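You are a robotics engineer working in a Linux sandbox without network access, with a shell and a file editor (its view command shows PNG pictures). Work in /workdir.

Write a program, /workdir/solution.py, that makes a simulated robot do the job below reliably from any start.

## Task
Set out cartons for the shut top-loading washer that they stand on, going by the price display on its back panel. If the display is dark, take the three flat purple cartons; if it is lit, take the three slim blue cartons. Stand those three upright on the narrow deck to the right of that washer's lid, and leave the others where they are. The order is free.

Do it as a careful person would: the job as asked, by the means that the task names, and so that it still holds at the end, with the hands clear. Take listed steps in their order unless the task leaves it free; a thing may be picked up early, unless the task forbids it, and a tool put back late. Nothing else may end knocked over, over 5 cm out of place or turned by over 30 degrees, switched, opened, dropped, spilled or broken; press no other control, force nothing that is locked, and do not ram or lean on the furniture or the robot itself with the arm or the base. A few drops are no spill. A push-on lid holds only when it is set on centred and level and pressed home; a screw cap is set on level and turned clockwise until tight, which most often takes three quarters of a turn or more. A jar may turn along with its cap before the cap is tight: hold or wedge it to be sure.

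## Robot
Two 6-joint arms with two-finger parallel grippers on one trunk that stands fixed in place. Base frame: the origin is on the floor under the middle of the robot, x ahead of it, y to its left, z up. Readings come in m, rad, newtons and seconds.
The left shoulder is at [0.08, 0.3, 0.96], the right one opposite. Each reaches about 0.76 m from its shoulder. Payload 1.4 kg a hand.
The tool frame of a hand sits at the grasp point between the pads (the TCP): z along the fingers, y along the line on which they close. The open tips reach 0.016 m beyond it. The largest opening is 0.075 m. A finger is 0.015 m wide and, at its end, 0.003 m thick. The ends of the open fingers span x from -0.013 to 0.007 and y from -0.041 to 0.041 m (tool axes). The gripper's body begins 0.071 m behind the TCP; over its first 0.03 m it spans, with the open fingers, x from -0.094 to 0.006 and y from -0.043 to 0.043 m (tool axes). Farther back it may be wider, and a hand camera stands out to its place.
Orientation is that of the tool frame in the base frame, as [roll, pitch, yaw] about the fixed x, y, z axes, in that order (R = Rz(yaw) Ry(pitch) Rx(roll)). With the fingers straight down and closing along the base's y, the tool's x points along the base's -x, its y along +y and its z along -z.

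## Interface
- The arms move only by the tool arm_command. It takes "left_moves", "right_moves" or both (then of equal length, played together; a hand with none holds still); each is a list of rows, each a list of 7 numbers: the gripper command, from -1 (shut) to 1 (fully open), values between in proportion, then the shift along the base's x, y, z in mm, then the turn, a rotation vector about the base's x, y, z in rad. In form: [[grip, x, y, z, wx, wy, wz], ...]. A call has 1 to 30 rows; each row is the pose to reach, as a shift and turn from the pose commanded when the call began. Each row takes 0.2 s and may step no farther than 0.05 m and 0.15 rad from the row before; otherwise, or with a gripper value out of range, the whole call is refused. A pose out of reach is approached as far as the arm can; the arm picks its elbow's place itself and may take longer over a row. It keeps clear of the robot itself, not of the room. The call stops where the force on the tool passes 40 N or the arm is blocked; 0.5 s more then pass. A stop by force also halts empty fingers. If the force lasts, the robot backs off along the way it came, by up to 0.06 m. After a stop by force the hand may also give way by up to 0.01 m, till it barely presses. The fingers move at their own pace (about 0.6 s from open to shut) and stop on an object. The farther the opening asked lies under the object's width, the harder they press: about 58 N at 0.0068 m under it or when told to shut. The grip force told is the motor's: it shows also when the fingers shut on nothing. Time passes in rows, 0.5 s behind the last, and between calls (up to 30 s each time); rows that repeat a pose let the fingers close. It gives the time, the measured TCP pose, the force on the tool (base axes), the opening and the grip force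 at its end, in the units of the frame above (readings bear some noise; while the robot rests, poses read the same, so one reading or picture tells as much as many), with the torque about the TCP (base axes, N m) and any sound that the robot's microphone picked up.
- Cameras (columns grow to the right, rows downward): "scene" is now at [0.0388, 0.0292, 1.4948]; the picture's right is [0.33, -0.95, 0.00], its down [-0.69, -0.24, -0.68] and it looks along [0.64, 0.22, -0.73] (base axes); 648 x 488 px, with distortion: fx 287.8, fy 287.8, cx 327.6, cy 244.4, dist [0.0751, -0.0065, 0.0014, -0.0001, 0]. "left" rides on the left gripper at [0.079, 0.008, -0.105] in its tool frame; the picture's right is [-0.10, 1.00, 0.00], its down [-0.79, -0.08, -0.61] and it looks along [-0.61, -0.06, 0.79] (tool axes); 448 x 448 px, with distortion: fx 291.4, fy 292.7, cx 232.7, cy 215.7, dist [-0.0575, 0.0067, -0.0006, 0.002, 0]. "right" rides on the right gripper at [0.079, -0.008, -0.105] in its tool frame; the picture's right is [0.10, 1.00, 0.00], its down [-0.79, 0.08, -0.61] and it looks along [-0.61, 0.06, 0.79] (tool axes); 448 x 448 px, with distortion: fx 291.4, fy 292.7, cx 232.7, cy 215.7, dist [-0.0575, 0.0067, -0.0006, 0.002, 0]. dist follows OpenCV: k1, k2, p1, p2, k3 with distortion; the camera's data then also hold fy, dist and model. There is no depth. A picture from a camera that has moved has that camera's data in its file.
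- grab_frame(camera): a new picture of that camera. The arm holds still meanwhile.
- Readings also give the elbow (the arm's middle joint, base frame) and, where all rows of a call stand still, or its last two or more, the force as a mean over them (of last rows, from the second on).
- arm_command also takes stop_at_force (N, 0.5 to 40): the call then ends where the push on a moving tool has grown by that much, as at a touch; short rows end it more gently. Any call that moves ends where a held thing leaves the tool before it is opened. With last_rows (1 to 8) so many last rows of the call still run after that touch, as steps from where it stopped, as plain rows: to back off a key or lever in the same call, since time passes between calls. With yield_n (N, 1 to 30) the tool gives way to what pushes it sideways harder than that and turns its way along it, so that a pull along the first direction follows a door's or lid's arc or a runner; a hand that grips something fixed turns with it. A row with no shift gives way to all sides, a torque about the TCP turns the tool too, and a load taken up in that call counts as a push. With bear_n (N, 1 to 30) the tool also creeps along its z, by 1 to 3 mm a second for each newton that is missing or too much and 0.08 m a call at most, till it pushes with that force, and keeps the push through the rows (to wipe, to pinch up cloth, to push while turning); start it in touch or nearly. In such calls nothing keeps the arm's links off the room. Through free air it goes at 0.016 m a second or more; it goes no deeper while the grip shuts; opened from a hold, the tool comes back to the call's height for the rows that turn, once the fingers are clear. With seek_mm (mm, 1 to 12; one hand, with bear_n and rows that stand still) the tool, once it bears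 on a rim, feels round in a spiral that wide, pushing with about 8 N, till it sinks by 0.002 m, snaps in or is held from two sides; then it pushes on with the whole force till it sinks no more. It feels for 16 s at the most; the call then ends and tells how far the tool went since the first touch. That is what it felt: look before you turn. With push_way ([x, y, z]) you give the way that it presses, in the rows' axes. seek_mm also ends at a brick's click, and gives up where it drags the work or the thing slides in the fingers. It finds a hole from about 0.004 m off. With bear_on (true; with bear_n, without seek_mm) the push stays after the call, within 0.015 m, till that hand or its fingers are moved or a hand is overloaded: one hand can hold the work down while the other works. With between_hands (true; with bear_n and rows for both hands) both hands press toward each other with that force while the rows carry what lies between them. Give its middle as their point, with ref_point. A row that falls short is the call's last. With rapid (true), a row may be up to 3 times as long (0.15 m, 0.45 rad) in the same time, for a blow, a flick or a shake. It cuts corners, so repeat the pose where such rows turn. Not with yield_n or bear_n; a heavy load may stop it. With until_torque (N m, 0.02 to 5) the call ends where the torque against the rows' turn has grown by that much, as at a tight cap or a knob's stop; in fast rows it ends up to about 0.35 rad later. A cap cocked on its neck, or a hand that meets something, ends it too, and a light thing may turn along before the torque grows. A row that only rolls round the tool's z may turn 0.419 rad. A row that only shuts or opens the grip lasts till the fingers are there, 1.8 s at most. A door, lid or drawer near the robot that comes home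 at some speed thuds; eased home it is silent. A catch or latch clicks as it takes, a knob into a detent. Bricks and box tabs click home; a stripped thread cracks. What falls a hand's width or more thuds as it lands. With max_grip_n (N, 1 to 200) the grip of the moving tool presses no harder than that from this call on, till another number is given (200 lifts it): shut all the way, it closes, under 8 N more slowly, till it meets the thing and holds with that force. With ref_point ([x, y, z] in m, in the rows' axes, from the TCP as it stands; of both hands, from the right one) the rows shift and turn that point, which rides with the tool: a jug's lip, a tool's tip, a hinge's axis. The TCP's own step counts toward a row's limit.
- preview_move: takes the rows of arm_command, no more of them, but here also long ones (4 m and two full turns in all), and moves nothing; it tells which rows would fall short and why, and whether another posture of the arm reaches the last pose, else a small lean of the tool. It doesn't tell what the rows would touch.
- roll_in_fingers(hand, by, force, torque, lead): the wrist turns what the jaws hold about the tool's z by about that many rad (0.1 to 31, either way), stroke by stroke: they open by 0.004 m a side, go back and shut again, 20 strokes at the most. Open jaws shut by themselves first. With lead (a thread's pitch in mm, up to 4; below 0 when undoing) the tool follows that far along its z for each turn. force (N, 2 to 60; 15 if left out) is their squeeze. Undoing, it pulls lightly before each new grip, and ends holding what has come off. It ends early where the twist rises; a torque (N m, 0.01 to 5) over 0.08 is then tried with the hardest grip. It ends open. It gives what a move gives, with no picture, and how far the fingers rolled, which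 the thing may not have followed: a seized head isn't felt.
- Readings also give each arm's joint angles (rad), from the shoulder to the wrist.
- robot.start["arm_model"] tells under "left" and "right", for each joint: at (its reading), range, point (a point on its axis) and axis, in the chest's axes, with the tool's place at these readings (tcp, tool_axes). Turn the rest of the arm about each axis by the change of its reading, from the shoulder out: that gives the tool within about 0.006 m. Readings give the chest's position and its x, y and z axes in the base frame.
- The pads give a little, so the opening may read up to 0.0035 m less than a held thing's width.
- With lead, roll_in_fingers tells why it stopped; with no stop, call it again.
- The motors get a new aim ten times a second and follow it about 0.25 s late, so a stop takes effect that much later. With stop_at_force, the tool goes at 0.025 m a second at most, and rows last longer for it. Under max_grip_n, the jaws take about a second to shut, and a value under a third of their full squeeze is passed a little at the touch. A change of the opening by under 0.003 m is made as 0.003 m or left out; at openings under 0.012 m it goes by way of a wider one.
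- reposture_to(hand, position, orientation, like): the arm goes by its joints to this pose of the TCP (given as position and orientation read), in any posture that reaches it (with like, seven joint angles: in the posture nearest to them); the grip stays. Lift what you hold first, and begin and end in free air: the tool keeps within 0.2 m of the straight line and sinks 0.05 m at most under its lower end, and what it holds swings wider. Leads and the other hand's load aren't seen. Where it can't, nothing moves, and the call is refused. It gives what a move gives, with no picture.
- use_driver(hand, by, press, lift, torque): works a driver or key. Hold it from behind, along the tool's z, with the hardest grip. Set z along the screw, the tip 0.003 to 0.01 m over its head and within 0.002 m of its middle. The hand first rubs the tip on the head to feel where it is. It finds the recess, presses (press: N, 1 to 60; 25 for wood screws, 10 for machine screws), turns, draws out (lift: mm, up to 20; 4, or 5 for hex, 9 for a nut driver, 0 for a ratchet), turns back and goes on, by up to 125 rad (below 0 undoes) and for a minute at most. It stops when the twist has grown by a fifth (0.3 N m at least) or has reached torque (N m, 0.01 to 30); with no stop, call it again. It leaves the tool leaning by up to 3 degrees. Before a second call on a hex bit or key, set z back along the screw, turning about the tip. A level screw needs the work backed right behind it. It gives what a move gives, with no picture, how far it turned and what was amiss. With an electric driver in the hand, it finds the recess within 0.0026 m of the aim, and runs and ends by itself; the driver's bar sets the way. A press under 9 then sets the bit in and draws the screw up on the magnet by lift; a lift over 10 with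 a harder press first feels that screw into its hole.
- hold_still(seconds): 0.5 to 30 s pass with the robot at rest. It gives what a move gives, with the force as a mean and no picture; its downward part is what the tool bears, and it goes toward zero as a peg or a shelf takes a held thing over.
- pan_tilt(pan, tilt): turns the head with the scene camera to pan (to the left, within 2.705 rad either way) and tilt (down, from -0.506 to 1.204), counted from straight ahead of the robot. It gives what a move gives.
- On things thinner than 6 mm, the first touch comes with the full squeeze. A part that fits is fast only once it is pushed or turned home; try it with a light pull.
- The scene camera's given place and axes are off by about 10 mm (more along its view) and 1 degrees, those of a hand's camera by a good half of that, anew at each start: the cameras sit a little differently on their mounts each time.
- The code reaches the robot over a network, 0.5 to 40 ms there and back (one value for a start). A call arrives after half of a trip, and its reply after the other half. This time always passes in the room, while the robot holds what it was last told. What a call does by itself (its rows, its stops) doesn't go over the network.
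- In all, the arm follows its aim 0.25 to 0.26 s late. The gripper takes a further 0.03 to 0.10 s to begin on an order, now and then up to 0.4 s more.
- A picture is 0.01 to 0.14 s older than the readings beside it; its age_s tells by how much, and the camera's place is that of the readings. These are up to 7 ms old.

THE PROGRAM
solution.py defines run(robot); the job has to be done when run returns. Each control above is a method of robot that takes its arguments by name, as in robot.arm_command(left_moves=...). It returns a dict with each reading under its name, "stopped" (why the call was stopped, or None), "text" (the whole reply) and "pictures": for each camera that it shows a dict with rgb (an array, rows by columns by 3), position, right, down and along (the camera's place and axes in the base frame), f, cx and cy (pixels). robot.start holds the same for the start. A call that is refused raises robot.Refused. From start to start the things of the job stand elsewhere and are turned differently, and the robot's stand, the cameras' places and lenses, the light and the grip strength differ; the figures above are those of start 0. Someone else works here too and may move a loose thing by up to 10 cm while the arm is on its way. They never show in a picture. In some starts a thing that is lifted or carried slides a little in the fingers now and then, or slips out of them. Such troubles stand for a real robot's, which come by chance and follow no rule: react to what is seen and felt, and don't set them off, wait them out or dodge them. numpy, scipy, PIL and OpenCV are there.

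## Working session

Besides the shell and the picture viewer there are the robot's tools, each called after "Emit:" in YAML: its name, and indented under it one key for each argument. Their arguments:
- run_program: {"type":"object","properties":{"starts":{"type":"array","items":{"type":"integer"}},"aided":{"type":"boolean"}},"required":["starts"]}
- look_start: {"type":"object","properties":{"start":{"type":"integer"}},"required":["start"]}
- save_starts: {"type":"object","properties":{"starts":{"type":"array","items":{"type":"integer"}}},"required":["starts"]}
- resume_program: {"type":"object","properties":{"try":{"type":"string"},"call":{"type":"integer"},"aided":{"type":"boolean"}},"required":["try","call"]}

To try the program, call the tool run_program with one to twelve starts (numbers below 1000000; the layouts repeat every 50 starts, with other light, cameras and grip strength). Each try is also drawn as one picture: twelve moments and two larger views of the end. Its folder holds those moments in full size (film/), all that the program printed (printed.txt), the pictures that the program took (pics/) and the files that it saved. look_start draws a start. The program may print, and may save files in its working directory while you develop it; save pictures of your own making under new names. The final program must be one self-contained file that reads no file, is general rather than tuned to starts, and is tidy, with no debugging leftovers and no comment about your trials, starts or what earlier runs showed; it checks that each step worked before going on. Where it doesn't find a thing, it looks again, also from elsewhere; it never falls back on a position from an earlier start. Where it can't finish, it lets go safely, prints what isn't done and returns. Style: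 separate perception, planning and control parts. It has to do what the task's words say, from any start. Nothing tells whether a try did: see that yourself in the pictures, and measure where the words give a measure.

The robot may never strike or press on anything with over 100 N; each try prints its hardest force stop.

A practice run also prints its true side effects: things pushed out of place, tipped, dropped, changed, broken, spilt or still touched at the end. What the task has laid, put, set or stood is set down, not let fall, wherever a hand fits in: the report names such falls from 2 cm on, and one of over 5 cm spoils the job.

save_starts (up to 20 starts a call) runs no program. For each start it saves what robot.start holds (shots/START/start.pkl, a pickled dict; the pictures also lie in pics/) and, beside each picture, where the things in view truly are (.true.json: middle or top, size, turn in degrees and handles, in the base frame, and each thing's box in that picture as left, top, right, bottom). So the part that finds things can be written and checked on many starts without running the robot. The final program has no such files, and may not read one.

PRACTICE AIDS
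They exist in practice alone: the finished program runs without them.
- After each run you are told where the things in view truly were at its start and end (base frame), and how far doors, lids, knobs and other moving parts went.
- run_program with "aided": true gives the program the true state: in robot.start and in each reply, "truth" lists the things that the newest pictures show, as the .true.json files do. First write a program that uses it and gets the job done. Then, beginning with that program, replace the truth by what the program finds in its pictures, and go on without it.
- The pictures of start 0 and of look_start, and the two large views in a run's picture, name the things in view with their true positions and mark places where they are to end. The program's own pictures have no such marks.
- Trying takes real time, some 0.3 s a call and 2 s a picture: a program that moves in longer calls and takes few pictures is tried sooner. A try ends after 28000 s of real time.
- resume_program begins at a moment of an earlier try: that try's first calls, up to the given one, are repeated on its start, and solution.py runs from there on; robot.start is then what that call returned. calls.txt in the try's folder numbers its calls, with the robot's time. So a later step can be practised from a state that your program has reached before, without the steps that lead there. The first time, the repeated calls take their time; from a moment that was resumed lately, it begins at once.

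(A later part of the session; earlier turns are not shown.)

```bash
cd /workdir; cat src/a_geometry.py src/b_models.py
```

```text
"""Stand the cartons that a washer's price display calls for on the deck beside its lid.

The program surveys the washer with the head camera, plans one carton's move at a time, guides
the hand by its own camera, and surveys again, until all three cartons are seen on the deck.
Its parts are geometry, the models of room and robot, perception, planning, control and the job.
Lengths are in m, angles in rad, and poses are 4 x 4 matrices in the base frame.
"""
import itertools
from dataclasses import dataclass, field, replace
from functools import cached_property

import cv2
import numpy as np
from scipy.interpolate import BSpline
from scipy.ndimage import gaussian_filter1d, map_coordinates, maximum_filter1d
from scipy.spatial.transform import Rotation

# ======================================================================================
# Geometry
# ======================================================================================

UP = np.array([0.0, 0.0, 1.0])
CORNERS = np.array(list(itertools.product((-1.0, 1.0), repeat=3)))


def frame(position=(0, 0, 0), turn=(0, 0, 0)):
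    """Poses from positions and rotation vectors."""
    position, turn = np.broadcast_arrays(np.asarray(position, float), np.asarray(turn, float))
    pose = np.zeros(position.shape[:-1] + (4, 4))
    matrices = Rotation.from_rotvec(np.array(turn).reshape(-1, 3)).as_matrix()
    pose[..., :3, :3] = matrices.reshape(position.shape + (3,))
    pose[..., :3, 3] = position
    pose[..., 3, 3] = 1
    return pose


def level_frame(place):
    """Upright poses from (x, y, z, heading)."""
    place = np.asarray(place, float)
    return frame(place[..., :3], place[..., 3:] * UP)


def pointing(dip):
    """Tool turn with the fingers along x, dipped by this angle, and the camera underneath."""
    return frame(turn=np.multiply.outer(np.pi / 2 + np.asarray(dip), (0, 1, 0)))


def place_of(pose):
    """(x, y, z, heading) of a roughly upright pose."""
    return np.array([*pose[:3, 3], np.arctan2(pose[1, 0], pose[0, 0])])


def transform(pose, points):
    return points @ np.swapaxes(pose[..., :3, :3], -1, -2) + pose[..., None, :3, 3]


def relative(origin, pose):
    """The pose as seen from the frame `origin`."""
    return np.linalg.inv(origin) @ pose


def nudged(pose, change):
    """The pose shifted by change[:3] and turned about its own origin by change[3:]."""
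    result = frame(turn=change[..., 3:]) @ pose
    result[..., :3, 3] = pose[..., :3, 3] + change[..., :3]
    return result


def difference(pose, other):
    """The change that nudges `other` into `pose`."""
    turn = Rotation.from_matrix(pose[:3, :3] @ other[:3, :3].T).as_rotvec()
    return np.concatenate([pose[:3, 3] - other[:3, 3], turn])


def distance(pose, other):
    return np.linalg.norm(pose[..., :3, 3] - other[..., :3, 3], axis=-1)


def shifted(pose, shift):
    return frame(shift) @ pose


def straight(start, end):
    """Closely spaced poses from one pose to another."""
    return nudged(start, np.linspace(0, 1, 100)[:, None] * difference(end, start))


def unit(vectors):
    return vectors / np.maximum(np.linalg.norm(vectors, axis=-1, keepdims=True), 1e-12)


def wrapped(angle):
    return (angle + np.pi) % (2 * np.pi) - np.pi


def grid(*axes):
    """All combinations of the given values, one to a row."""
    return np.stack(np.meshgrid(*axes, indexing="ij"), -1).reshape(-1, len(axes)).astype(float)


def box_distance(local, half):
    """Signed distance of points, given in a box's own axes, from that box."""
    x, y, z = (np.abs(local[..., axis]) - half[axis] for axis in range(3))
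    outside = np.sqrt(np.maximum(x, 0) ** 2 + np.maximum(y, 0) ** 2 + np.maximum(z, 0) ** 2)
    return outside + np.minimum(np.maximum(np.maximum(x, y), z), 0)


def box_entry(half, pose, rays):
    """Where rays from the origin enter a box: in ray lengths (inf on a miss), and by which face."""
    eye = -pose[:3, 3] @ pose[:3, :3]
    rays = rays @ pose[:3, :3] + 1e-12
    near = (-np.sign(rays) * half - eye) / rays
    far = (np.sign(rays) * half - eye) / rays
    axis, depth = near.argmax(-1), near.max(-1)
    hit = (depth < far.min(-1)) & (depth > 0)
    return np.where(hit, depth, np.inf), 2 * axis + (eye[axis] < 0)


@dataclass(frozen=True, eq=False)
class Box:
    half: np.ndarray
    pose: np.ndarray

    def distance(self, points):
        return box_distance((points - self.pose[:3, 3]) @ self.pose[:3, :3], self.half)


def clearance(spheres, boxes):
    """Smallest gap between each set of spheres (x, y, z, radius) and the boxes."""
    gap = np.ones(spheres.shape[:-2])
    for box in boxes:
        gap = np.minimum(gap, (box.distance(spheres[..., :3]) - spheres[..., 3]).min(-1))
    return gap


def placed_spheres(pose, spheres):
    centres = transform(pose, spheres[:, :3])
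    return np.concatenate([centres, np.broadcast_to(spheres[:, 3:], centres[..., :1].shape)], -1)


# ======================================================================================
# Models: cartons, washer and robot
# ======================================================================================

BLUE, PURPLE, GREEN, LIGHT = range(4)  # the channels that a picture is split into


def edge(start, end, strong_side, channel, spacing):
    """Samples of a straight edge: point, direction, side where the channel is high, channel."""
    start, end = np.array(start, float), np.array(end, float)
    count = max(3, int(np.linalg.norm(end - start) / spacing))
    points = start + np.linspace(0.08, 0.92, count)[:, None] * (end - start)
    return np.hstack([points, np.tile([*unit(end - start), *strong_side, channel], (count, 1))])


@dataclass(frozen=True, eq=False)
class Kind:
    """A kind of carton. Its x is its length, the fingers close along its y, and its z is up."""
    name: str
    half: np.ndarray
    channel: int
    shades: tuple       # strength of its colour on the faces +x, -x, +y, -y, +z, -z
    grip_depth: float   # of the grasp point under its top
    openings: tuple     # of the fingers on the way in

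    def edges(self, eye):
        """The edges across which the colour changes, as seen from `eye` in the carton's axes."""
        axes, found = np.eye(3), []
        for (a, b), sign_a, sign_b in itertools.product(((0, 1), (0, 2), (1, 2)), (1, -1), (1, -1)):
            shade_a = self.shades[2 * a + (sign_a < 0)] * (sign_a * eye[a] > self.half[a])
            shade_b = self.shades[2 * b + (sign_b < 0)] * (sign_b * eye[b] > self.half[b])
            if abs(shade_a - shade_b) > 0.35:
                middle = (sign_a * axes[a] + sign_b * axes[b]) * self.half
                along = axes[3 - a - b] * self.half
                strong = -sign_b * axes[b] if shade_a > shade_b else -sign_a * axes[a]
                spacing = np.clip(0.012 * np.linalg.norm(eye), 0.0025, 0.006)
                found.append(edge(middle - along, middle + along, strong, self.channel, spacing))
        return np.vstack(found) if found else np.zeros((0, 10))

    @cached_property
    def holds(self):
        """Tool poses in the carton's axes: over either end, with the fingers dipped by various angles."""
        dips = np.radians(np.arange(10, 91, 10))
        point = self.half * (1, 0, 1) - (0.025, 0, self.grip_depth)
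        return np.vstack([frame(point * (-1, 1, 1)) @ pointing(dips), frame(point) @ pointing(np.pi - dips)])

    @cached_property
    def spheres(self):
        """Spheres that stand in for the carton when clearances are measured."""
        radius = self.half.min()
        inner = self.half - radius
        body = np.unique(grid(np.linspace(-1, 1, 4), (-1, 1), (-1, 1)) * inner, axis=0)
        corners = CORNERS * (self.half - 0.004)
        return np.vstack([np.insert(body, 3, radius, 1), np.insert(corners, 3, 0.005, 1)])


SLIM_BLUE = Kind("slim blue", np.array([0.045, 0.0175, 0.065]), BLUE,
                 (0.82, 0.82, 0.0, 0.45, 0.82, 0.82), 0.025, (0.075, 0.06))
FLAT_PURPLE = Kind("flat purple", np.array([0.045, 0.035, 0.013]), PURPLE,
                   (0.75, 0.75, 0.75, 0.75, 0.6, 0.6), 0.002, (0.075,))
KINDS = (SLIM_BLUE, FLAT_PURPLE)
CARTONS_OF_A_KIND = 3


@dataclass(frozen=True, eq=False)
class Carton(Box):
    kind: Kind


@dataclass(frozen=True, eq=False)
class Washer:
    """A washer in its row. Its frame lies on the floor under the middle of its lid."""
    pose: np.ndarray

    PITCH = 0.6585                  # from one washer to the next
    TOP, LID_TOP = 0.908, 0.919
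    FRONT, BACK = -0.27, 0.285
    SEAMS = (0.300, -0.359)
    LID_HALF = np.array([0.181, 0.200])
    DECK_MIDDLE, DECK_HALF = np.array([-0.003, -0.277]), np.array([0.20, 0.06])
    PANEL_FOOT, PANEL_SLOPE = np.array([0.296, 0.0, 0.9312]), np.array([0.296, 0.0, 0.955])
    PANEL_SIDES, PANEL_HEIGHT = (0.2726, -0.3331), 0.142
    DISPLAY_SIDES, DISPLAY_HEIGHTS = (-0.195, -0.277), (0.095, 0.128)

    @classmethod
    def on_panel(cls, y, height):
        """Points of the sloping back panel, in the washer's frame."""
        return (cls.PANEL_FOOT + np.multiply.outer(height, cls.PANEL_SLOPE)
                + np.multiply.outer(y, (0, 1, 0)))

    @classmethod
    def edges(cls, eye):
        """Borders of the green panels, the seams between washers and, from above, the lids' rims."""
        found, slope, height = [], cls.PANEL_SLOPE, cls.PANEL_HEIGHT
        for shift in (cls.PITCH, 0, -cls.PITCH):
            left, right = np.add(cls.PANEL_SIDES, shift)
            borders = [((right, 0), (right, height), (0, 1, 0))]
            if shift > 0:
                left = right + 0.2  # the rest is behind that washer's lid when it stands open
            else:
                borders.append(((left, 0), (left, height), (0, -1, 0)))
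            borders += [((left, 0), (right, 0), slope), ((left, height), (right, height), -slope)]
            found += [edge(cls.on_panel(*a), cls.on_panel(*b), side, GREEN, 0.012)
                      for a, b, side in borders]
        for y, side in itertools.product(cls.SEAMS, (1, -1)):
            y += 0.0064 * side
            found.append(edge((cls.FRONT, y, 0.905), (cls.BACK, y, 0.905), (0, side, 0), LIGHT, 0.025))
        if eye[2] > cls.LID_TOP + 0.35:
            (x, y), z = cls.LID_HALF, cls.LID_TOP
            for shift in (0, -cls.PITCH):
                rims = (((-x, y), (x, y), (0, -1, 0)), ((-x, -y), (x, -y), (0, 1, 0)),
                        ((-x, y), (-x, -y), (1, 0, 0)))
                found += [edge((a[0], a[1] + shift, z), (b[0], b[1] + shift, z), side, LIGHT, 0.02)
                          for a, b, side in rims]
        return np.vstack(found)

    def _box(self, low, high):
        low, high = np.array(low), np.array(high)
        return Box((high - low) / 2, self.pose @ frame((low + high) / 2))

    def surfaces(self):
        """What cartons stand on: the tops of the washers and this one's lid."""
        return [self._box((self.FRONT, -1.5, 0), (0.5, 1.5, self.TOP)),
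                self._box((*-self.LID_HALF, 0), (*self.LID_HALF, self.LID_TOP))]

    def fittings(self):
        """What stands up from the washers: handles, back panels and the neighbours' lids."""
        return [self._box((-0.168, -0.068, 0), (-0.150, 0.068, 0.943)),
                self._box((-0.181, -0.2 - self.PITCH, 0), (0.181, 0.2 - self.PITCH, 0.943)),
                self._box((0.16, -0.2 + self.PITCH, 0), (0.3, 0.2 + self.PITCH, 1.3)),
                self._box((self.BACK, -1.5, 0), (0.5, 1.5, 2.0))]

    def room_for_cartons(self):
        """The space over lid and deck that standing cartons may take up."""
        return self._box((-0.2, -0.36, self.TOP), (0.22, 0.25, self.LID_TOP + 2 * SLIM_BLUE.half[2]))

    def local(self, points):
        return (points - self.pose[:3, 3]) @ self.pose[:3, :3]

    def support_height(self, points):
        on_lid = (np.abs(self.local(points)[..., :2]) <= self.LID_HALF).all(-1)
        return np.where(on_lid, self.LID_TOP, self.TOP)

    def supports(self, carton):
        """Whether a carton rests on the surface under its middle, without cutting into the lid."""
        base = carton.pose[2, 3] - carton.half[2]
        gap = clearance(placed_spheres(carton.pose, carton.kind.spheres), self.surfaces())
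        return abs(base - self.support_height(carton.pose[:3, 3])) < 0.003 and gap > -0.005

    def standing_places(self, kind, spots):
        """(x, y, z, heading) in the base frame of cartons that stand at the washer's own spots."""
        points = transform(self.pose, np.insert(spots[:, :2], 2, 0, 1))
        points[:, 2] = self.support_height(points) + kind.half[2]
        return np.column_stack([points, spots[:, 2] + place_of(self.pose)[3]])

    def margin(self, kind, poses, middle, half):
        """How far cartons' footprints keep inside a rectangle of the washer's top."""
        corners = self.local(transform(poses, CORNERS * kind.half))
        return (half - np.abs(corners[..., :2] - middle)).min((-1, -2))

    def deck_margin(self, kind, poses):
        return self.margin(kind, poses, self.DECK_MIDDLE, self.DECK_HALF)

    def lid_margin(self, kind, poses):
        return self.margin(kind, poses, 0, self.LID_HALF)


@dataclass(frozen=True, eq=False)
class Fingers:
    """The outline of a hand's two fingers, in tool axes."""
    opening: float

    def edges(self, _eye):
        found = []
        for side in (1, -1):
            outline = (((-0.0156, 0, 0.005), (-0.0571, 0.002, -0.045), (0, -side, 0)),
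                       ((0.006, 0.0069, -0.012), (0.005, 0.0231, -0.048), (0, side, 0)),
                       ((0.007, 0.0008, 0.016), (0.006, 0.0058, -0.006), (0, side, 0)),
                       ((0.0052, 0, 0.016), (0.0052, 0.002, 0.016), (1, 0, 0)))
            for start, end, outward in outline:
                start, end = ((np.add(p, (0, self.opening / 2, 0))) * (1, side, 1) for p in (start, end))
                found.append(edge(start, end, outward, LIGHT, 0.004))
        return np.vstack(found)


@dataclass(eq=False)
class Arm:
    """Kinematics and bulk of one arm; `side` is 1 for the left one and -1 for the right."""
    name: str
    side: int
    errors: np.ndarray = field(default_factory=lambda: np.zeros(9))  # of the 6 joints and the base's place

    UPPER_ARM, FOREARM, FOREARM_BEND = 0.264, 0.2522, 0.2402
    SHOULDER_OFFSET, WRIST, HAND, FINGER_OFFSET = 0.02, 0.074, 0.1666, 0.044
    LOWEST = np.array([-2.583, -1.536, 0.035, -1.536, 0.035, -2.059])
    HIGHEST = np.array([3.019, 2.059, 3.054, 1.536, 3.107, 2.059])
    FULL_OPENING = 0.075
    LIKELY_ERRORS = np.array([0.004, 0.005, 0.005, 0.04, 0.03, 0.04, 0.012, 0.008, 0.006])

    @property
    def base(self):
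        return np.array([0.06, 0.3 * self.side, 0.96]) + self.errors[6:]

    def as_read(self, tool):
        """What the robot reads when the tool is truly at these poses."""
        return Arm(self.name, self.side).forward(self.solve(tool)[0])[0]

    def as_true(self, reading):
        return self.forward(Arm(self.name, self.side).solve(reading)[0])[0]

    def learn(self, reading, tool):
        """Changes the errors in the likeliest way that makes this reading stand for this pose."""
        steps = np.diag(self.LIKELY_ERRORS)
        for _ in range(2):
            now = self.as_true(reading)
            slopes = np.column_stack([difference(replace(self, errors=self.errors + 0.01 * step).as_true(reading), now)
                                      for step in steps]) / 0.01
            self.errors = self.errors + steps @ np.linalg.lstsq(slopes, difference(tool, now), rcond=None)[0]

    def solve(self, tool):
        """Joint angles for tool poses, and how much reach is left (negative: out of reach)."""
        x, z = tool[..., :3, 0], tool[..., :3, 2]
        wrist = tool[..., :3, 3] - self.HAND * z - self.FINGER_OFFSET * x - self.base
        swing = np.arctan2(wrist[..., 1], wrist[..., 0])
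        out = np.stack([np.cos(swing), np.sin(swing), 0 * swing], -1)
        pitch = np.pi / 2 + np.arctan2(-z[..., 2], (z * out).sum(-1))
        ahead = np.hypot(wrist[..., 0], wrist[..., 1]) - self.SHOULDER_OFFSET - self.WRIST * np.sin(pitch)
        above = wrist[..., 2] - self.WRIST * np.cos(pitch)
        span, a, b = np.hypot(ahead, above), self.UPPER_ARM, self.FOREARM
        bend = np.arccos(np.clip((span ** 2 - a ** 2 - b ** 2) / (2 * a * b), -1, 1))
        shoulder = np.arctan2(ahead, above) - np.arctan2(b * np.sin(bend), a + b * np.cos(bend))
        elbow = bend + self.FOREARM_BEND
        yaw = np.arcsin(np.clip((z * np.cross(UP, out)).sum(-1), -1, 1))
        under = out * np.cos(pitch)[..., None] - UP * np.sin(pitch)[..., None]
        roll = np.arctan2((x * np.cross(z, under)).sum(-1), (x * under).sum(-1))
        joints = np.stack([-self.side * swing, shoulder, elbow, pitch - shoulder - elbow,
                           np.pi / 2 + self.side * yaw, -self.side * roll], -1)
        return joints - self.errors[:6], a + b - span

    def reach_left(self, joints):
        a, b, bend = self.UPPER_ARM, self.FOREARM, joints[..., 2] + self.errors[2] - self.FOREARM_BEND
        return np.sign(bend) * (a + b - np.sqrt(a * a + b * b + 2 * a * b * np.cos(bend)))

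    def joint_room(self, joints):
        return np.minimum(joints - self.LOWEST, self.HIGHEST - joints).min(-1)

    def forward(self, joints):
        """Tool poses for joint angles, and spheres that cover the links."""
        swing, shoulder, elbow, wrist, yaw, roll = np.moveaxis(joints + self.errors[:6], -1, 0)[..., None]
        swing, yaw, roll = -self.side * swing, self.side * (yaw - np.pi / 2), -self.side * roll
        out = np.concatenate([np.cos(swing), np.sin(swing), 0 * swing], -1)

        def way(pitch):
            return out * np.sin(pitch) + UP * np.cos(pitch)

        pitch = shoulder + elbow + wrist
        at_shoulder = self.base + self.SHOULDER_OFFSET * out
        at_elbow = at_shoulder + self.UPPER_ARM * way(shoulder)
        at_wrist = at_elbow + self.FOREARM * way(shoulder + elbow - self.FOREARM_BEND)
        at_hand = at_wrist + self.WRIST * way(pitch)
        z = way(pitch) * np.cos(yaw) + np.cross(UP, out) * np.sin(yaw)
        under = way(pitch + np.pi / 2)
        x = under * np.cos(roll) + np.cross(z, under) * np.sin(roll)
        tool = frame(at_hand + self.HAND * z + self.FINGER_OFFSET * x)
        tool[..., :3, :3] = np.stack([x, np.cross(z, x), z], -1)
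        centres = np.stack([at_elbow + share * (at_wrist - at_elbow) for share in np.linspace(0, 1, 6)]
                           + [at_hand, at_hand - 0.07 * under], -2)
        radii = np.array([0.055, 0.05, 0.047, 0.045, 0.043, 0.043, 0.036, 0.042])
        links = np.concatenate([centres, np.broadcast_to(radii[:, None], centres[..., :1].shape)], -1)
        return tool, links

    def hand_spheres(self, opening):
        """Spheres that cover fingers, gripper body and camera, in tool axes."""
        spheres = []
        sections = ((0.014, 0.003, -0.013, 3), (0.002, 0.005, -0.018, 3), (-0.012, 0.009, -0.028, 3),
                    (-0.027, 0.015, -0.042, 3), (-0.043, 0.021, -0.062, 3), (-0.06, 0.027, -0.094, 4))
        for (z, thickness, back, count), side in itertools.product(sections, (1, -1)):
            radius = thickness / 2
            spheres += [(x, side * (opening / 2 + radius), z, radius)
                        for x in np.linspace(0.007 - radius, back + radius, count)]
        spheres += [(x, y, -0.088, 0.02) for x, y in grid((-0.076, -0.044, -0.012), (-0.03, 0, 0.03))]
        spheres.append((-0.044, 0, -0.125, 0.034))
        spheres += [(x, 0.005 * self.side, -0.122, 0.008) for x in (0.0, 0.018, 0.036, 0.054)]
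        spheres.append((0.085, 0.008 * self.side, -0.117, 0.019))
        return np.array(spheres)

    def spheres(self, joints, opening):
        """Spheres that cover the whole arm at these joint angles."""
        tool, links = self.forward(joints)
        return np.concatenate([placed_spheres(tool, self.hand_spheres(opening)), links], -2)


@dataclass(frozen=True, eq=False)
class Scene:
    """The washer with what was seen on it."""
    washer: Washer
    cartons: list
    unseen: list  # boxes over the places where a flat carton might lie hidden

    def without(self, *cartons):
        return replace(self, cartons=[carton for carton in self.cartons if carton not in cartons])

    def obstacles(self):
        return [*self.washer.fittings(), *self.cartons]
```

```bash
cd /workdir; cat src/c_perception.py
```

```text
# ======================================================================================
# Perception
# ======================================================================================

EDGE_STEP = 0.12  # least change of a channel, over two pixels, that counts as an edge


class Picture:
    """A camera's picture, split into white-balanced channels, with the camera's model."""

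    def __init__(self, data):
        self.pose = frame(data["position"])
        self.pose[:3, :3] = Rotation.from_matrix(
            np.column_stack([data["right"], data["down"], data["along"]])).as_matrix()
        self.focal = np.array([data["f"], data.get("fy", data["f"])])
        self.centre = np.array([data["cx"], data["cy"]])
        self.distortion = np.array(data.get("dist", np.zeros(5)), float)
        rgb = cv2.GaussianBlur(np.asarray(data["rgb"], np.float32), (0, 0), 0.7)
        self.size = np.array(rgb.shape[1::-1])
        red, green, blue = np.moveaxis(rgb / self._white(rgb), -1, 0)
        self.value = np.maximum(np.maximum(red, green), blue)
        blueness = np.minimum(blue - red - 1.5 * np.maximum(red - green, 0), 3 * (blue - green))
        purpleness = np.minimum(blue - green, 0.5 * blue + 2 * red - 2.5 * green)
        greenness = np.minimum(green - red, 2 * green - red - blue)
        self.channels = np.stack([np.clip(1.3 * blueness, 0, 1.2), np.clip(4 * purpleness, 0, 1),
                                  np.clip(2 * greenness, 0, 0.8), np.log(self.value + 0.3)])

    @staticmethod
    def _white(rgb):
        """The colour of the washers' enamel: the commonest among the bright, pale pixels."""
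        pixels = rgb[::3, ::3].reshape(-1, 3) + 1
        white = np.full(3, max(np.percentile(pixels.min(1), 75), 30))
        for tolerance in (0.25, 0.12, 0.08):
            ratio = pixels / white
            pale = (np.ptp(ratio, axis=1) < tolerance * ratio.mean(1)) & (ratio.mean(1) > 0.6)
            if pale.sum() > 100:
                white = np.median(pixels[pale], axis=0)
        return white.astype(np.float32)

    def colour(self, kind):
        """How strongly each pixel has a kind's colour, in light or shade, with small print closed over."""
        strength = self.channels[kind.channel] * 1.2 / (self.value + 0.5)
        return cv2.morphologyEx(np.minimum(strength, 1), cv2.MORPH_CLOSE, np.ones((3, 3)))

    def project(self, points):
        """Pixels of points given in the camera's axes; those well out of view land outside."""
        flat = np.clip(points[..., :2] / np.maximum(points[..., 2:], 1e-3), -1.8, 1.8)
        x, y = flat[..., 0], flat[..., 1]
        k1, k2, p1, p2, k3 = self.distortion
        r2 = x * x + y * y
        radial = 1 + r2 * (k1 + r2 * (k2 + r2 * k3))
        bent = np.stack([x * radial + 2 * p1 * x * y + p2 * (r2 + 2 * x * x),
                         y * radial + 2 * p2 * x * y + p1 * (r2 + 2 * y * y)], -1)
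        return np.where(points[..., 2:] > 0.01, bent * self.focal + self.centre, -1e4)

    def corners(self, box):
        return self.project(transform(relative(self.pose, box.pose), CORNERS * box.half))

    def rays(self, pixels):
        matrix = np.eye(3)
        matrix[(0, 1), (0, 1)], matrix[:2, 2] = self.focal, self.centre
        flat = cv2.undistortPoints(pixels.reshape(-1, 1, 2).astype(float), matrix, self.distortion)
        return np.insert(flat.reshape(-1, 2), 2, 1, 1)

    def shows(self, pixels, border=4):
        return ((pixels >= border) & (pixels < self.size - border)).all(-1)

    def sample(self, image, points):
        """Values of one of the picture's images at points in camera axes; 0 out of view."""
        pixels = self.project(points)
        return map_coordinates(image, [pixels[..., 1], pixels[..., 0]], order=1)

    def edge_profiles(self, channels, pixels, normals, offsets):
        """The rise of each sample's channel along its normal, at the offsets from its pixel."""
        rises = np.zeros((len(pixels), len(offsets)))
        for channel in np.unique(channels):
            chosen = channels == channel
            lines = pixels[chosen, None] + offsets[:, None] * normals[chosen, None]
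            after, before = (map_coordinates(self.channels[channel], (lines + step).T[::-1], order=1,
                                             cval=np.nan).T
                             for step in (normals[chosen, None], -normals[chosen, None]))
            rises[chosen] = np.nan_to_num(after - before)
        return rises


def behind_spheres(points, spheres):
    """Which points, in camera axes, are hidden by spheres given in the same axes."""
    ranges = np.linalg.norm(points, axis=-1, keepdims=True)
    along = (points / ranges) @ spheres[:, :3].T
    misses = (spheres[:, :3] ** 2).sum(1) - along ** 2
    return ((along > 0.03) & (along < ranges) & (misses < spheres[:, 3] ** 2)).any(-1)


def visible_edges(picture, bodies, poses, screen):
    """Edge samples of the bodies that neither a carton nor the spheres of `screen` hide."""
    parts = [body.edges(-pose[:3, 3] @ pose[:3, :3]) for body, pose in zip(bodies, poses)]
    owners = np.repeat(np.arange(len(parts)), [len(part) for part in parts])
    samples = np.vstack(parts)
    points = transform(poses[owners], samples[:, None, :3])[:, 0]
    seen = picture.shows(picture.project(points))
    for index, body in enumerate(bodies):
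        if isinstance(body, Kind):
            seen &= (owners == index) | (box_entry(body.half + 0.002, poses[index], points)[0] > 1)
    if screen is not None:
        seen &= ~behind_spheres(points, screen)
    return samples[seen], owners[seen]


def best_shift(rises, offsets, slopes):
    """Coarse search for the parameters (in sigmas) that put most samples on an edge at once."""
    random = np.random.default_rng(0)
    count, freedoms = slopes.shape
    strength = np.clip(rises / (2 * EDGE_STEP) - 0.25, 0, 1)
    guesses = random.normal(size=(4000, freedoms)) * random.uniform(0.2, 1.5, (4000, 1))
    for width in offsets[-1] * np.array([0.16, 0.1, 0.06, 0.03]) + 0.7:
        blurred = gaussian_filter1d(maximum_filter1d(strength, int(2 * width), axis=1), width / 2, axis=1)
        columns = np.clip(np.rint(guesses @ slopes.T - offsets[0]).astype(int), 0, len(offsets) - 1)
        scores = blurred[np.arange(count), columns].sum(1) - 0.004 * count * (guesses ** 2).sum(1)
        best = guesses[np.argsort(-scores)[:50]]
        spread = np.linalg.inv(slopes.T @ slopes * freedoms / (count * width ** 2) + 4 * np.eye(freedoms))
        guesses = np.vstack([best, np.repeat(best, 40, 0) + random.multivariate_normal(
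            np.zeros(freedoms), spread, 2000, method="cholesky")])
    return best[0]


@dataclass
class Fit:
    values: np.ndarray    # the parameters found
    visible: np.ndarray   # edge samples in view, for each body
    matched: np.ndarray   # those of them that lie on an edge of the picture

    def confirms(self, bodies, samples, share):
        return self.matched[bodies].sum() >= max(samples, share * self.visible[bodies].sum())


def fit_edges(picture, bodies, poses_at, sigmas, search=0, screen=None):
    """Finds the parameters for which the bodies' edges lie on the picture's.

    `poses_at(values)` gives the bodies' poses in camera axes, `sigmas` how far the values are
    expected to lie from zero, and `search` how many pixels off the edges may be to begin with.
    """
    sigmas = np.asarray(sigmas, float)
    state = np.zeros(len(sigmas))
    for stage, span in enumerate([search] * bool(search) + [4, 3, 2.5, 2]):
        poses = np.array(poses_at(state * sigmas))
        samples, owners = visible_edges(picture, bodies, poses, screen)
        matched = np.zeros(len(samples), bool)
        if len(samples) < 6:
            break

        def pixels_of(points, at):
            return picture.project(transform(np.asarray(at)[owners], points[:, None])[:, 0])

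        points = samples[:, :3]
        pixels = pixels_of(points, poses)
        normals = unit(pixels_of(points + 0.001 * samples[:, 3:6], poses) - pixels)[:, ::-1] * (-1, 1)
        inward = pixels_of(points + 0.001 * samples[:, 6:9], poses) - pixels
        normals *= np.sign((inward * normals).sum(1))[:, None]
        slopes = np.column_stack([
            ((pixels_of(points, poses_at((state + 0.01 * step) * sigmas)) - pixels) * normals).sum(1) / 0.01
            for step in np.eye(len(state))])
        coarse = search and stage == 0
        offsets = np.arange(-span, span + 0.1, 1 if coarse else 0.5)
        rises = picture.edge_profiles(samples[:, 9].astype(int), pixels, normals, offsets)
        if coarse:
            state = best_shift(rises, offsets, slopes)
            continue
        peaks = rises[:, 1:-1].argmax(1) + 1
        before, top, after = (rises[np.arange(len(peaks)), peaks + step] for step in (-1, 0, 1))
        found = (top > EDGE_STEP) & (top >= before) & (top >= after)
        misses = offsets[peaks] + 0.25 * (before - after) / np.minimum(before - 2 * top + after, -1e-6)
        misses, step = np.where(found, misses, 0), np.zeros(len(state))
        for _ in range(4):
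            weights = found / (1 + ((misses - slopes @ step) * 3 / span) ** 2)
            step = np.linalg.solve(slopes.T @ (slopes * weights[:, None]) + np.eye(len(state)),
                                   slopes.T @ (weights * misses) - state)
        state = state + step
        matched = found & (np.abs(misses - slopes @ step) < 1.3)
    return Fit(state * sigmas, np.bincount(owners, minlength=len(bodies)),
               np.bincount(owners[matched], minlength=len(bodies)))


def washer_guesses(picture, count=4):
    """Rough (x, y, z, heading) of washers that have a green panel and cartons on the lid."""
    places = grid(np.arange(0.35, 0.95, 0.015), np.arange(-0.7, 0.7, 0.015), (-0.02, 0, 0.02),
                  np.radians(np.arange(-24, 25, 6)))
    in_camera = relative(picture.pose, level_frame(places))
    left, right = Washer.PANEL_SIDES
    across, top = np.linspace(left - 0.02, right + 0.02, 6), Washer.PANEL_HEIGHT
    heights = np.linspace(0.02, top - 0.02, 4)
    inside = np.vstack([grid(across, (0.015, top - 0.012)), grid((left - 0.012, right + 0.012), heights)])
    outside = np.vstack([grid(across, (-0.015, top + 0.012)), grid((left + 0.022, right - 0.022), heights)])
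    green = cv2.GaussianBlur(np.minimum(picture.channels[GREEN], 0.4), (0, 0), 1.5)
    within, around = (picture.sample(green, transform(in_camera, Washer.on_panel(*points.T))).mean(1)
                      for points in (inside, outside))
    best = np.argsort(around - within)[:1500]
    over_lid = grid(np.linspace(-0.16, 0.18, 12), np.linspace(-0.2, 0.2, 14), (0.95,))
    cartons = np.max([picture.colour(kind) for kind in KINDS], axis=0) > 0.45
    covered = picture.sample(cartons.astype(np.float32), transform(in_camera[best], over_lid)).mean(1)
    places, scores = places[best] * (1, 1, 0, 1), (within - around)[best] * np.minimum(covered, 0.04)
    guesses = []
    while len(guesses) < count and scores.max() > 0:
        guesses.append(places[scores.argmax()])
        scores[np.linalg.norm(places[:, :2] - guesses[-1][:2], axis=1) < 0.04] = 0
    return guesses


def locate_washer(picture):
    """The washer and the head camera's true pose, or None if the washer is not clearly seen."""
    def fitted(place, heading_sigma):
        def poses_at(values):
            washer = level_frame(place + np.insert(values[6:], 2, 0))
            return [relative(nudged(picture.pose, values[:6]), washer)]

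        sigmas = [0.009, 0.005, 0.009, 0.01, 0.01, 0.01, 0.025, 0.02, heading_sigma]
        fit = fit_edges(picture, [Washer], poses_at, sigmas, search=16)
        return place + np.insert(fit.values[6:], 2, 0), fit

    for guess in washer_guesses(picture):
        found, result = fitted(guess, 0.05)
        if abs(found[3]) < 0.045:  # square to the robot, within what the camera's mount leaves open
            found, result = fitted(found * (1, 1, 1, 0), 1e-4)
        if result.confirms(0, 150, 0.65):
            return Washer(level_frame(found)), nudged(picture.pose, result.values[:6])
    return None


def display_is_lit(picture, washer):
    """Whether bright digits show in the display's dark window; None if it isn't in view."""
    (left, right), (low, high) = Washer.DISPLAY_SIDES, Washer.DISPLAY_HEIGHTS
    window = grid(np.linspace(left - 0.004, right + 0.004, 40), np.linspace(low + 0.004, high - 0.004, 12))
    surround = grid((left + 0.012, right - 0.012), np.linspace(low, high, 5))
    window, surround = (transform(relative(picture.pose, washer.pose), Washer.on_panel(*points.T))
                        for points in (window, surround))
    if np.percentile(picture.sample(picture.channels[GREEN], surround), 20) < 0.2:
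        return None
    panel = np.median(picture.sample(picture.value, surround))
    return bool(np.percentile(picture.sample(picture.value, window), 85) > 0.8 * panel)


def carton_guesses(picture, washer, kind, colour, others, count=12):
    """The places where a standing carton would explain most of the colour seen."""
    spots = grid(np.arange(Washer.FRONT, Washer.BACK, 0.006), np.arange(-0.5, 0.36, 0.006), (0,))
    places = washer.standing_places(kind, spots)
    tops = transform(np.linalg.inv(picture.pose), places[:, :3] + kind.half * UP)
    reach = int(1.5 * kind.half[1] * picture.focal[0] / tops[:, 2].mean()) | 1
    places = places[picture.sample(cv2.dilate(colour, np.ones((reach, reach))), tops) > 0.6 * kind.shades[4]]
    colour = colour.copy()
    for other in others:
        cv2.fillConvexPoly(colour, cv2.convexHull(np.rint(picture.corners(other)).astype(np.int32)), np.nan)
    places = (places[:, None] + grid((0,), (0,), (0,), np.radians(np.arange(0, 360, 10)))).reshape(-1, 4)
    if not len(places):
        return []
    in_camera = relative(picture.pose, level_frame(places))
    eyes = -np.einsum("ni,nij->nj", in_camera[:, :3, 3], in_camera[:, :3, :3])
    scores = np.zeros(len(places))
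    for face, shade in enumerate(kind.shades[:5]):
        axis, sign = face // 2, 1 - 2 * (face % 2)
        spans = [np.linspace(-0.85, 0.85, 2 + int(half / 0.016)) for half in kind.half]
        spans[axis] = (sign,)
        area = (sign * eyes[:, axis] - kind.half[axis]) / kind.half[axis]
        facing = area > 0
        seen = picture.sample(colour, transform(in_camera[facing], grid(*spans) * kind.half))
        gains = np.nan_to_num(np.minimum(seen, shade) ** 2 - 0.6 * (seen - shade) ** 2)
        scores[facing] += area[facing] * gains.mean(1)
    guesses = []
    while len(guesses) < count and scores.max() > 0:
        best = places[scores.argmax()]
        guesses.append(best)
        apart = np.linalg.norm(places[:, :2] - best[:2], axis=1)
        scores[(apart < 0.016) & (np.abs(wrapped(places[:, 3] - best[3])) < 0.4)] = 0
        scores[apart < 0.05] *= 0.75
    return guesses


def slid(cartons, values):
    """The poses of standing cartons, each moved by its three values: along x, along y and about z."""
    changes = np.insert(values.reshape(-1, 3), [2, 2, 2], 0, axis=1)
    return nudged(np.array([carton.pose for carton in cartons]).reshape(-1, 4, 4), changes)


def refine_cartons(picture, cartons, others=()):
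    """The standing cartons with place and heading fitted to the picture's edges, and the fit."""
    def poses_at(values):
        return relative(picture.pose, np.array([*slid(cartons, values), *(other.pose for other in others)]))

    fit = fit_edges(picture, [carton.kind for carton in (*cartons, *others)], poses_at,
                    [0.01, 0.01, 0.2] * len(cartons))
    return [replace(carton, pose=pose) for carton, pose in zip(cartons, slid(cartons, fit.values))], fit


def best_explanation(picture, kind, colour, candidates, others):
    """The set of candidates which, drawn with the others, is most like the picture."""
    outline = np.clip(np.vstack([picture.corners(c) for c in candidates]), 0, picture.size - 1).astype(int)
    pixels = grid(*(range(low, high + 1) for low, high in zip(outline.min(0), outline.max(0)))).astype(int)
    rays, seen = picture.rays(pixels), colour[pixels[:, 1], pixels[:, 0]]

    def drawn(carton):
        depth, face = box_entry(carton.half, relative(picture.pose, carton.pose), rays)
        covered = np.flatnonzero(np.isfinite(depth))
        shade = np.array(kind.shades)[face[covered]] * (carton.kind is kind)
        return covered, depth[covered], (seen[covered] - shade) ** 2

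    layers = {carton: drawn(carton) for carton in (*candidates, *others)}

    def misfit(chosen):
        nearest, errors = np.full(len(rays), np.inf), seen ** 2
        for covered, depth, error in (layers[carton] for carton in (*chosen, *others)):
            front = depth < nearest[covered]
            nearest[covered[front]], errors[covered[front]] = depth[front], error[front]
        return errors.sum()

    def fits_among(carton, chosen):
        return clearance(placed_spheres(carton.pose, kind.spheres), (*chosen, *others)) > -0.006

    depth = relative(picture.pose, candidates[0].pose)[2, 3]
    top_pixels = 4 * kind.half[0] * kind.half[1] * (picture.focal[0] / depth) ** 2
    least_gain = 0.1 * top_pixels * kind.shades[4] ** 2
    chosen = []
    for _ in range(3 * CARTONS_OF_A_KIND):
        kept = chosen[1:] if len(chosen) == CARTONS_OF_A_KIND else chosen
        options = [kept + [carton] for carton in candidates if fits_among(carton, kept)]
        best = min(options, key=misfit, default=kept)
        if misfit(best) > misfit(kept) - least_gain:
            return kept
        chosen = best
    return sorted(chosen, key=lambda carton: carton.pose[1, 3])


def find_cartons(picture, washer, kind, others=()):
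    """The cartons of one kind that stand on the washer; `others` may hide parts of them."""
    colour = picture.colour(kind)
    candidates, chosen = [], []
    for turn in range(CARTONS_OF_A_KIND + 2):  # look for one more, or for one anew, given the rest
        given = [*others, *(chosen if len(chosen) < CARTONS_OF_A_KIND else np.roll(chosen, turn)[1:])]
        for place in carton_guesses(picture, washer, kind, colour, given):
            refined, _ = refine_cartons(picture, [Carton(kind.half, level_frame(place), kind)], given)
            candidates += filter(washer.supports, refined)
        chosen = best_explanation(picture, kind, colour, candidates, others) if candidates else []
    if not chosen:
        return []
    cartons, fit = refine_cartons(picture, chosen, others)
    return [carton for index, carton in enumerate(cartons) if fit.confirms(index, 12, 0.3)]


def calibrate_mount(picture, tool, opening):
    """The hand camera's true pose in tool axes, from the fingers' outline; None if unclear."""
    given = relative(tool, picture.pose)
    fit = fit_edges(picture, [Fingers(opening)], lambda values: [np.linalg.inv(nudged(given, values))],
                    [0.005, 0.004, 0.006, 0.005, 0.005, 0.005], search=40)
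    return nudged(given, fit.values) if fit.confirms(0, 35, 0.45) else None


def hidden_places(eye, cartons):
    """Boxes as high as a flat carton over the part of the lid that each tall one hides from the eye."""
    boxes = []
    for carton in cartons:
        away = (carton.pose[:3, 3] - eye) * (1, 1, 0)
        length = np.linalg.norm(away) * 2 * carton.half[2] / (eye[2] - carton.pose[2, 3] - carton.half[2])
        middle = carton.pose[:2, 3] + unit(away)[:2] * (length / 2 + 0.035)
        boxes.append(Box(np.array([length / 2, 0.065, 2 * FLAT_PURPLE.half[2]]),
                         level_frame([*middle, Washer.LID_TOP, np.arctan2(away[1], away[0])])))
    return boxes


def has_changed(picture, earlier, washer, screen):
    """Whether a carton's colour has come or gone over the washer, other than behind the spheres."""
    change = np.max([np.abs(picture.colour(kind) - earlier.colour(kind)) for kind in KINDS], axis=0)
    pixels = np.argwhere(cv2.erode(change, np.ones((3, 3))) > 0.4)[:, ::-1]
    if not len(pixels):
        return False
    rays, room = picture.rays(pixels), washer.room_for_cartons()
    over_washer = np.isfinite(box_entry(room.half, relative(picture.pose, room.pose), rays)[0])
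    screen = placed_spheres(np.linalg.inv(picture.pose), screen + (0, 0, 0, 0.025))
    return (over_washer & ~behind_spheres(2 * rays, screen)).sum() > 30


@dataclass
class Sighting:
    """What a hand's camera tells."""
    tool: np.ndarray   # the tool's true pose, or None if the surroundings were not recognised
    cartons: dict      # the pose of each standing carton that was recognised
    hold: np.ndarray   # the tool in the axes of the held carton, or None if none was recognised


def locate_hand(picture, tool, mount, screen, scene, doubt, held=None):
    """Fits the tool's true pose, and the cartons' poses, to a picture of the hand's camera.

    `doubt` says how far (m, rad) the tool may be from the given pose, and `held` is the
    carton in the fingers, with its pose in tool axes.
    """
    standing = 6 + 3 * len(scene.cartons)
    sigmas = [*np.repeat(doubt, 3), *[0.003, 0.003, 0.06] * len(scene.cartons)]
    bodies = [Washer, *(carton.kind for carton in scene.cartons)]
    if held:
        sigmas += [0.008, 0.002, 0.008, 0.02, 0.12, 0.05]
        bodies.append(held.kind)

    def in_fingers(values):
        pivot = np.linalg.inv(held.pose)[:3, 3]
        return held.pose @ frame(pivot + values[:3], values[3:]) @ frame(-pivot)

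    def poses_at(values):
        poses = np.array([scene.washer.pose, *slid(scene.cartons, values[6:standing])])
        poses = relative(nudged(tool, values[:6]) @ mount, poses)
        return [*poses, relative(mount, in_fingers(values[standing:]))] if held else poses

    search = round(2.5 * picture.focal[0] * np.hypot(doubt[0] / 0.15, doubt[1]))
    fit = fit_edges(picture, bodies, poses_at, sigmas, search, placed_spheres(np.linalg.inv(mount), screen))
    poses = slid(scene.cartons, fit.values[6:standing])
    return Sighting(
        nudged(tool, fit.values[:6]) if fit.confirms(slice(1 + len(scene.cartons)), 40, 0.45) else None,
        {carton: poses[index] for index, carton in enumerate(scene.cartons) if fit.confirms(1 + index, 20, 0.45)},
        np.linalg.inv(in_fingers(fit.values[standing:])) if held and fit.confirms(-1, 20, 0.45) else None)
```

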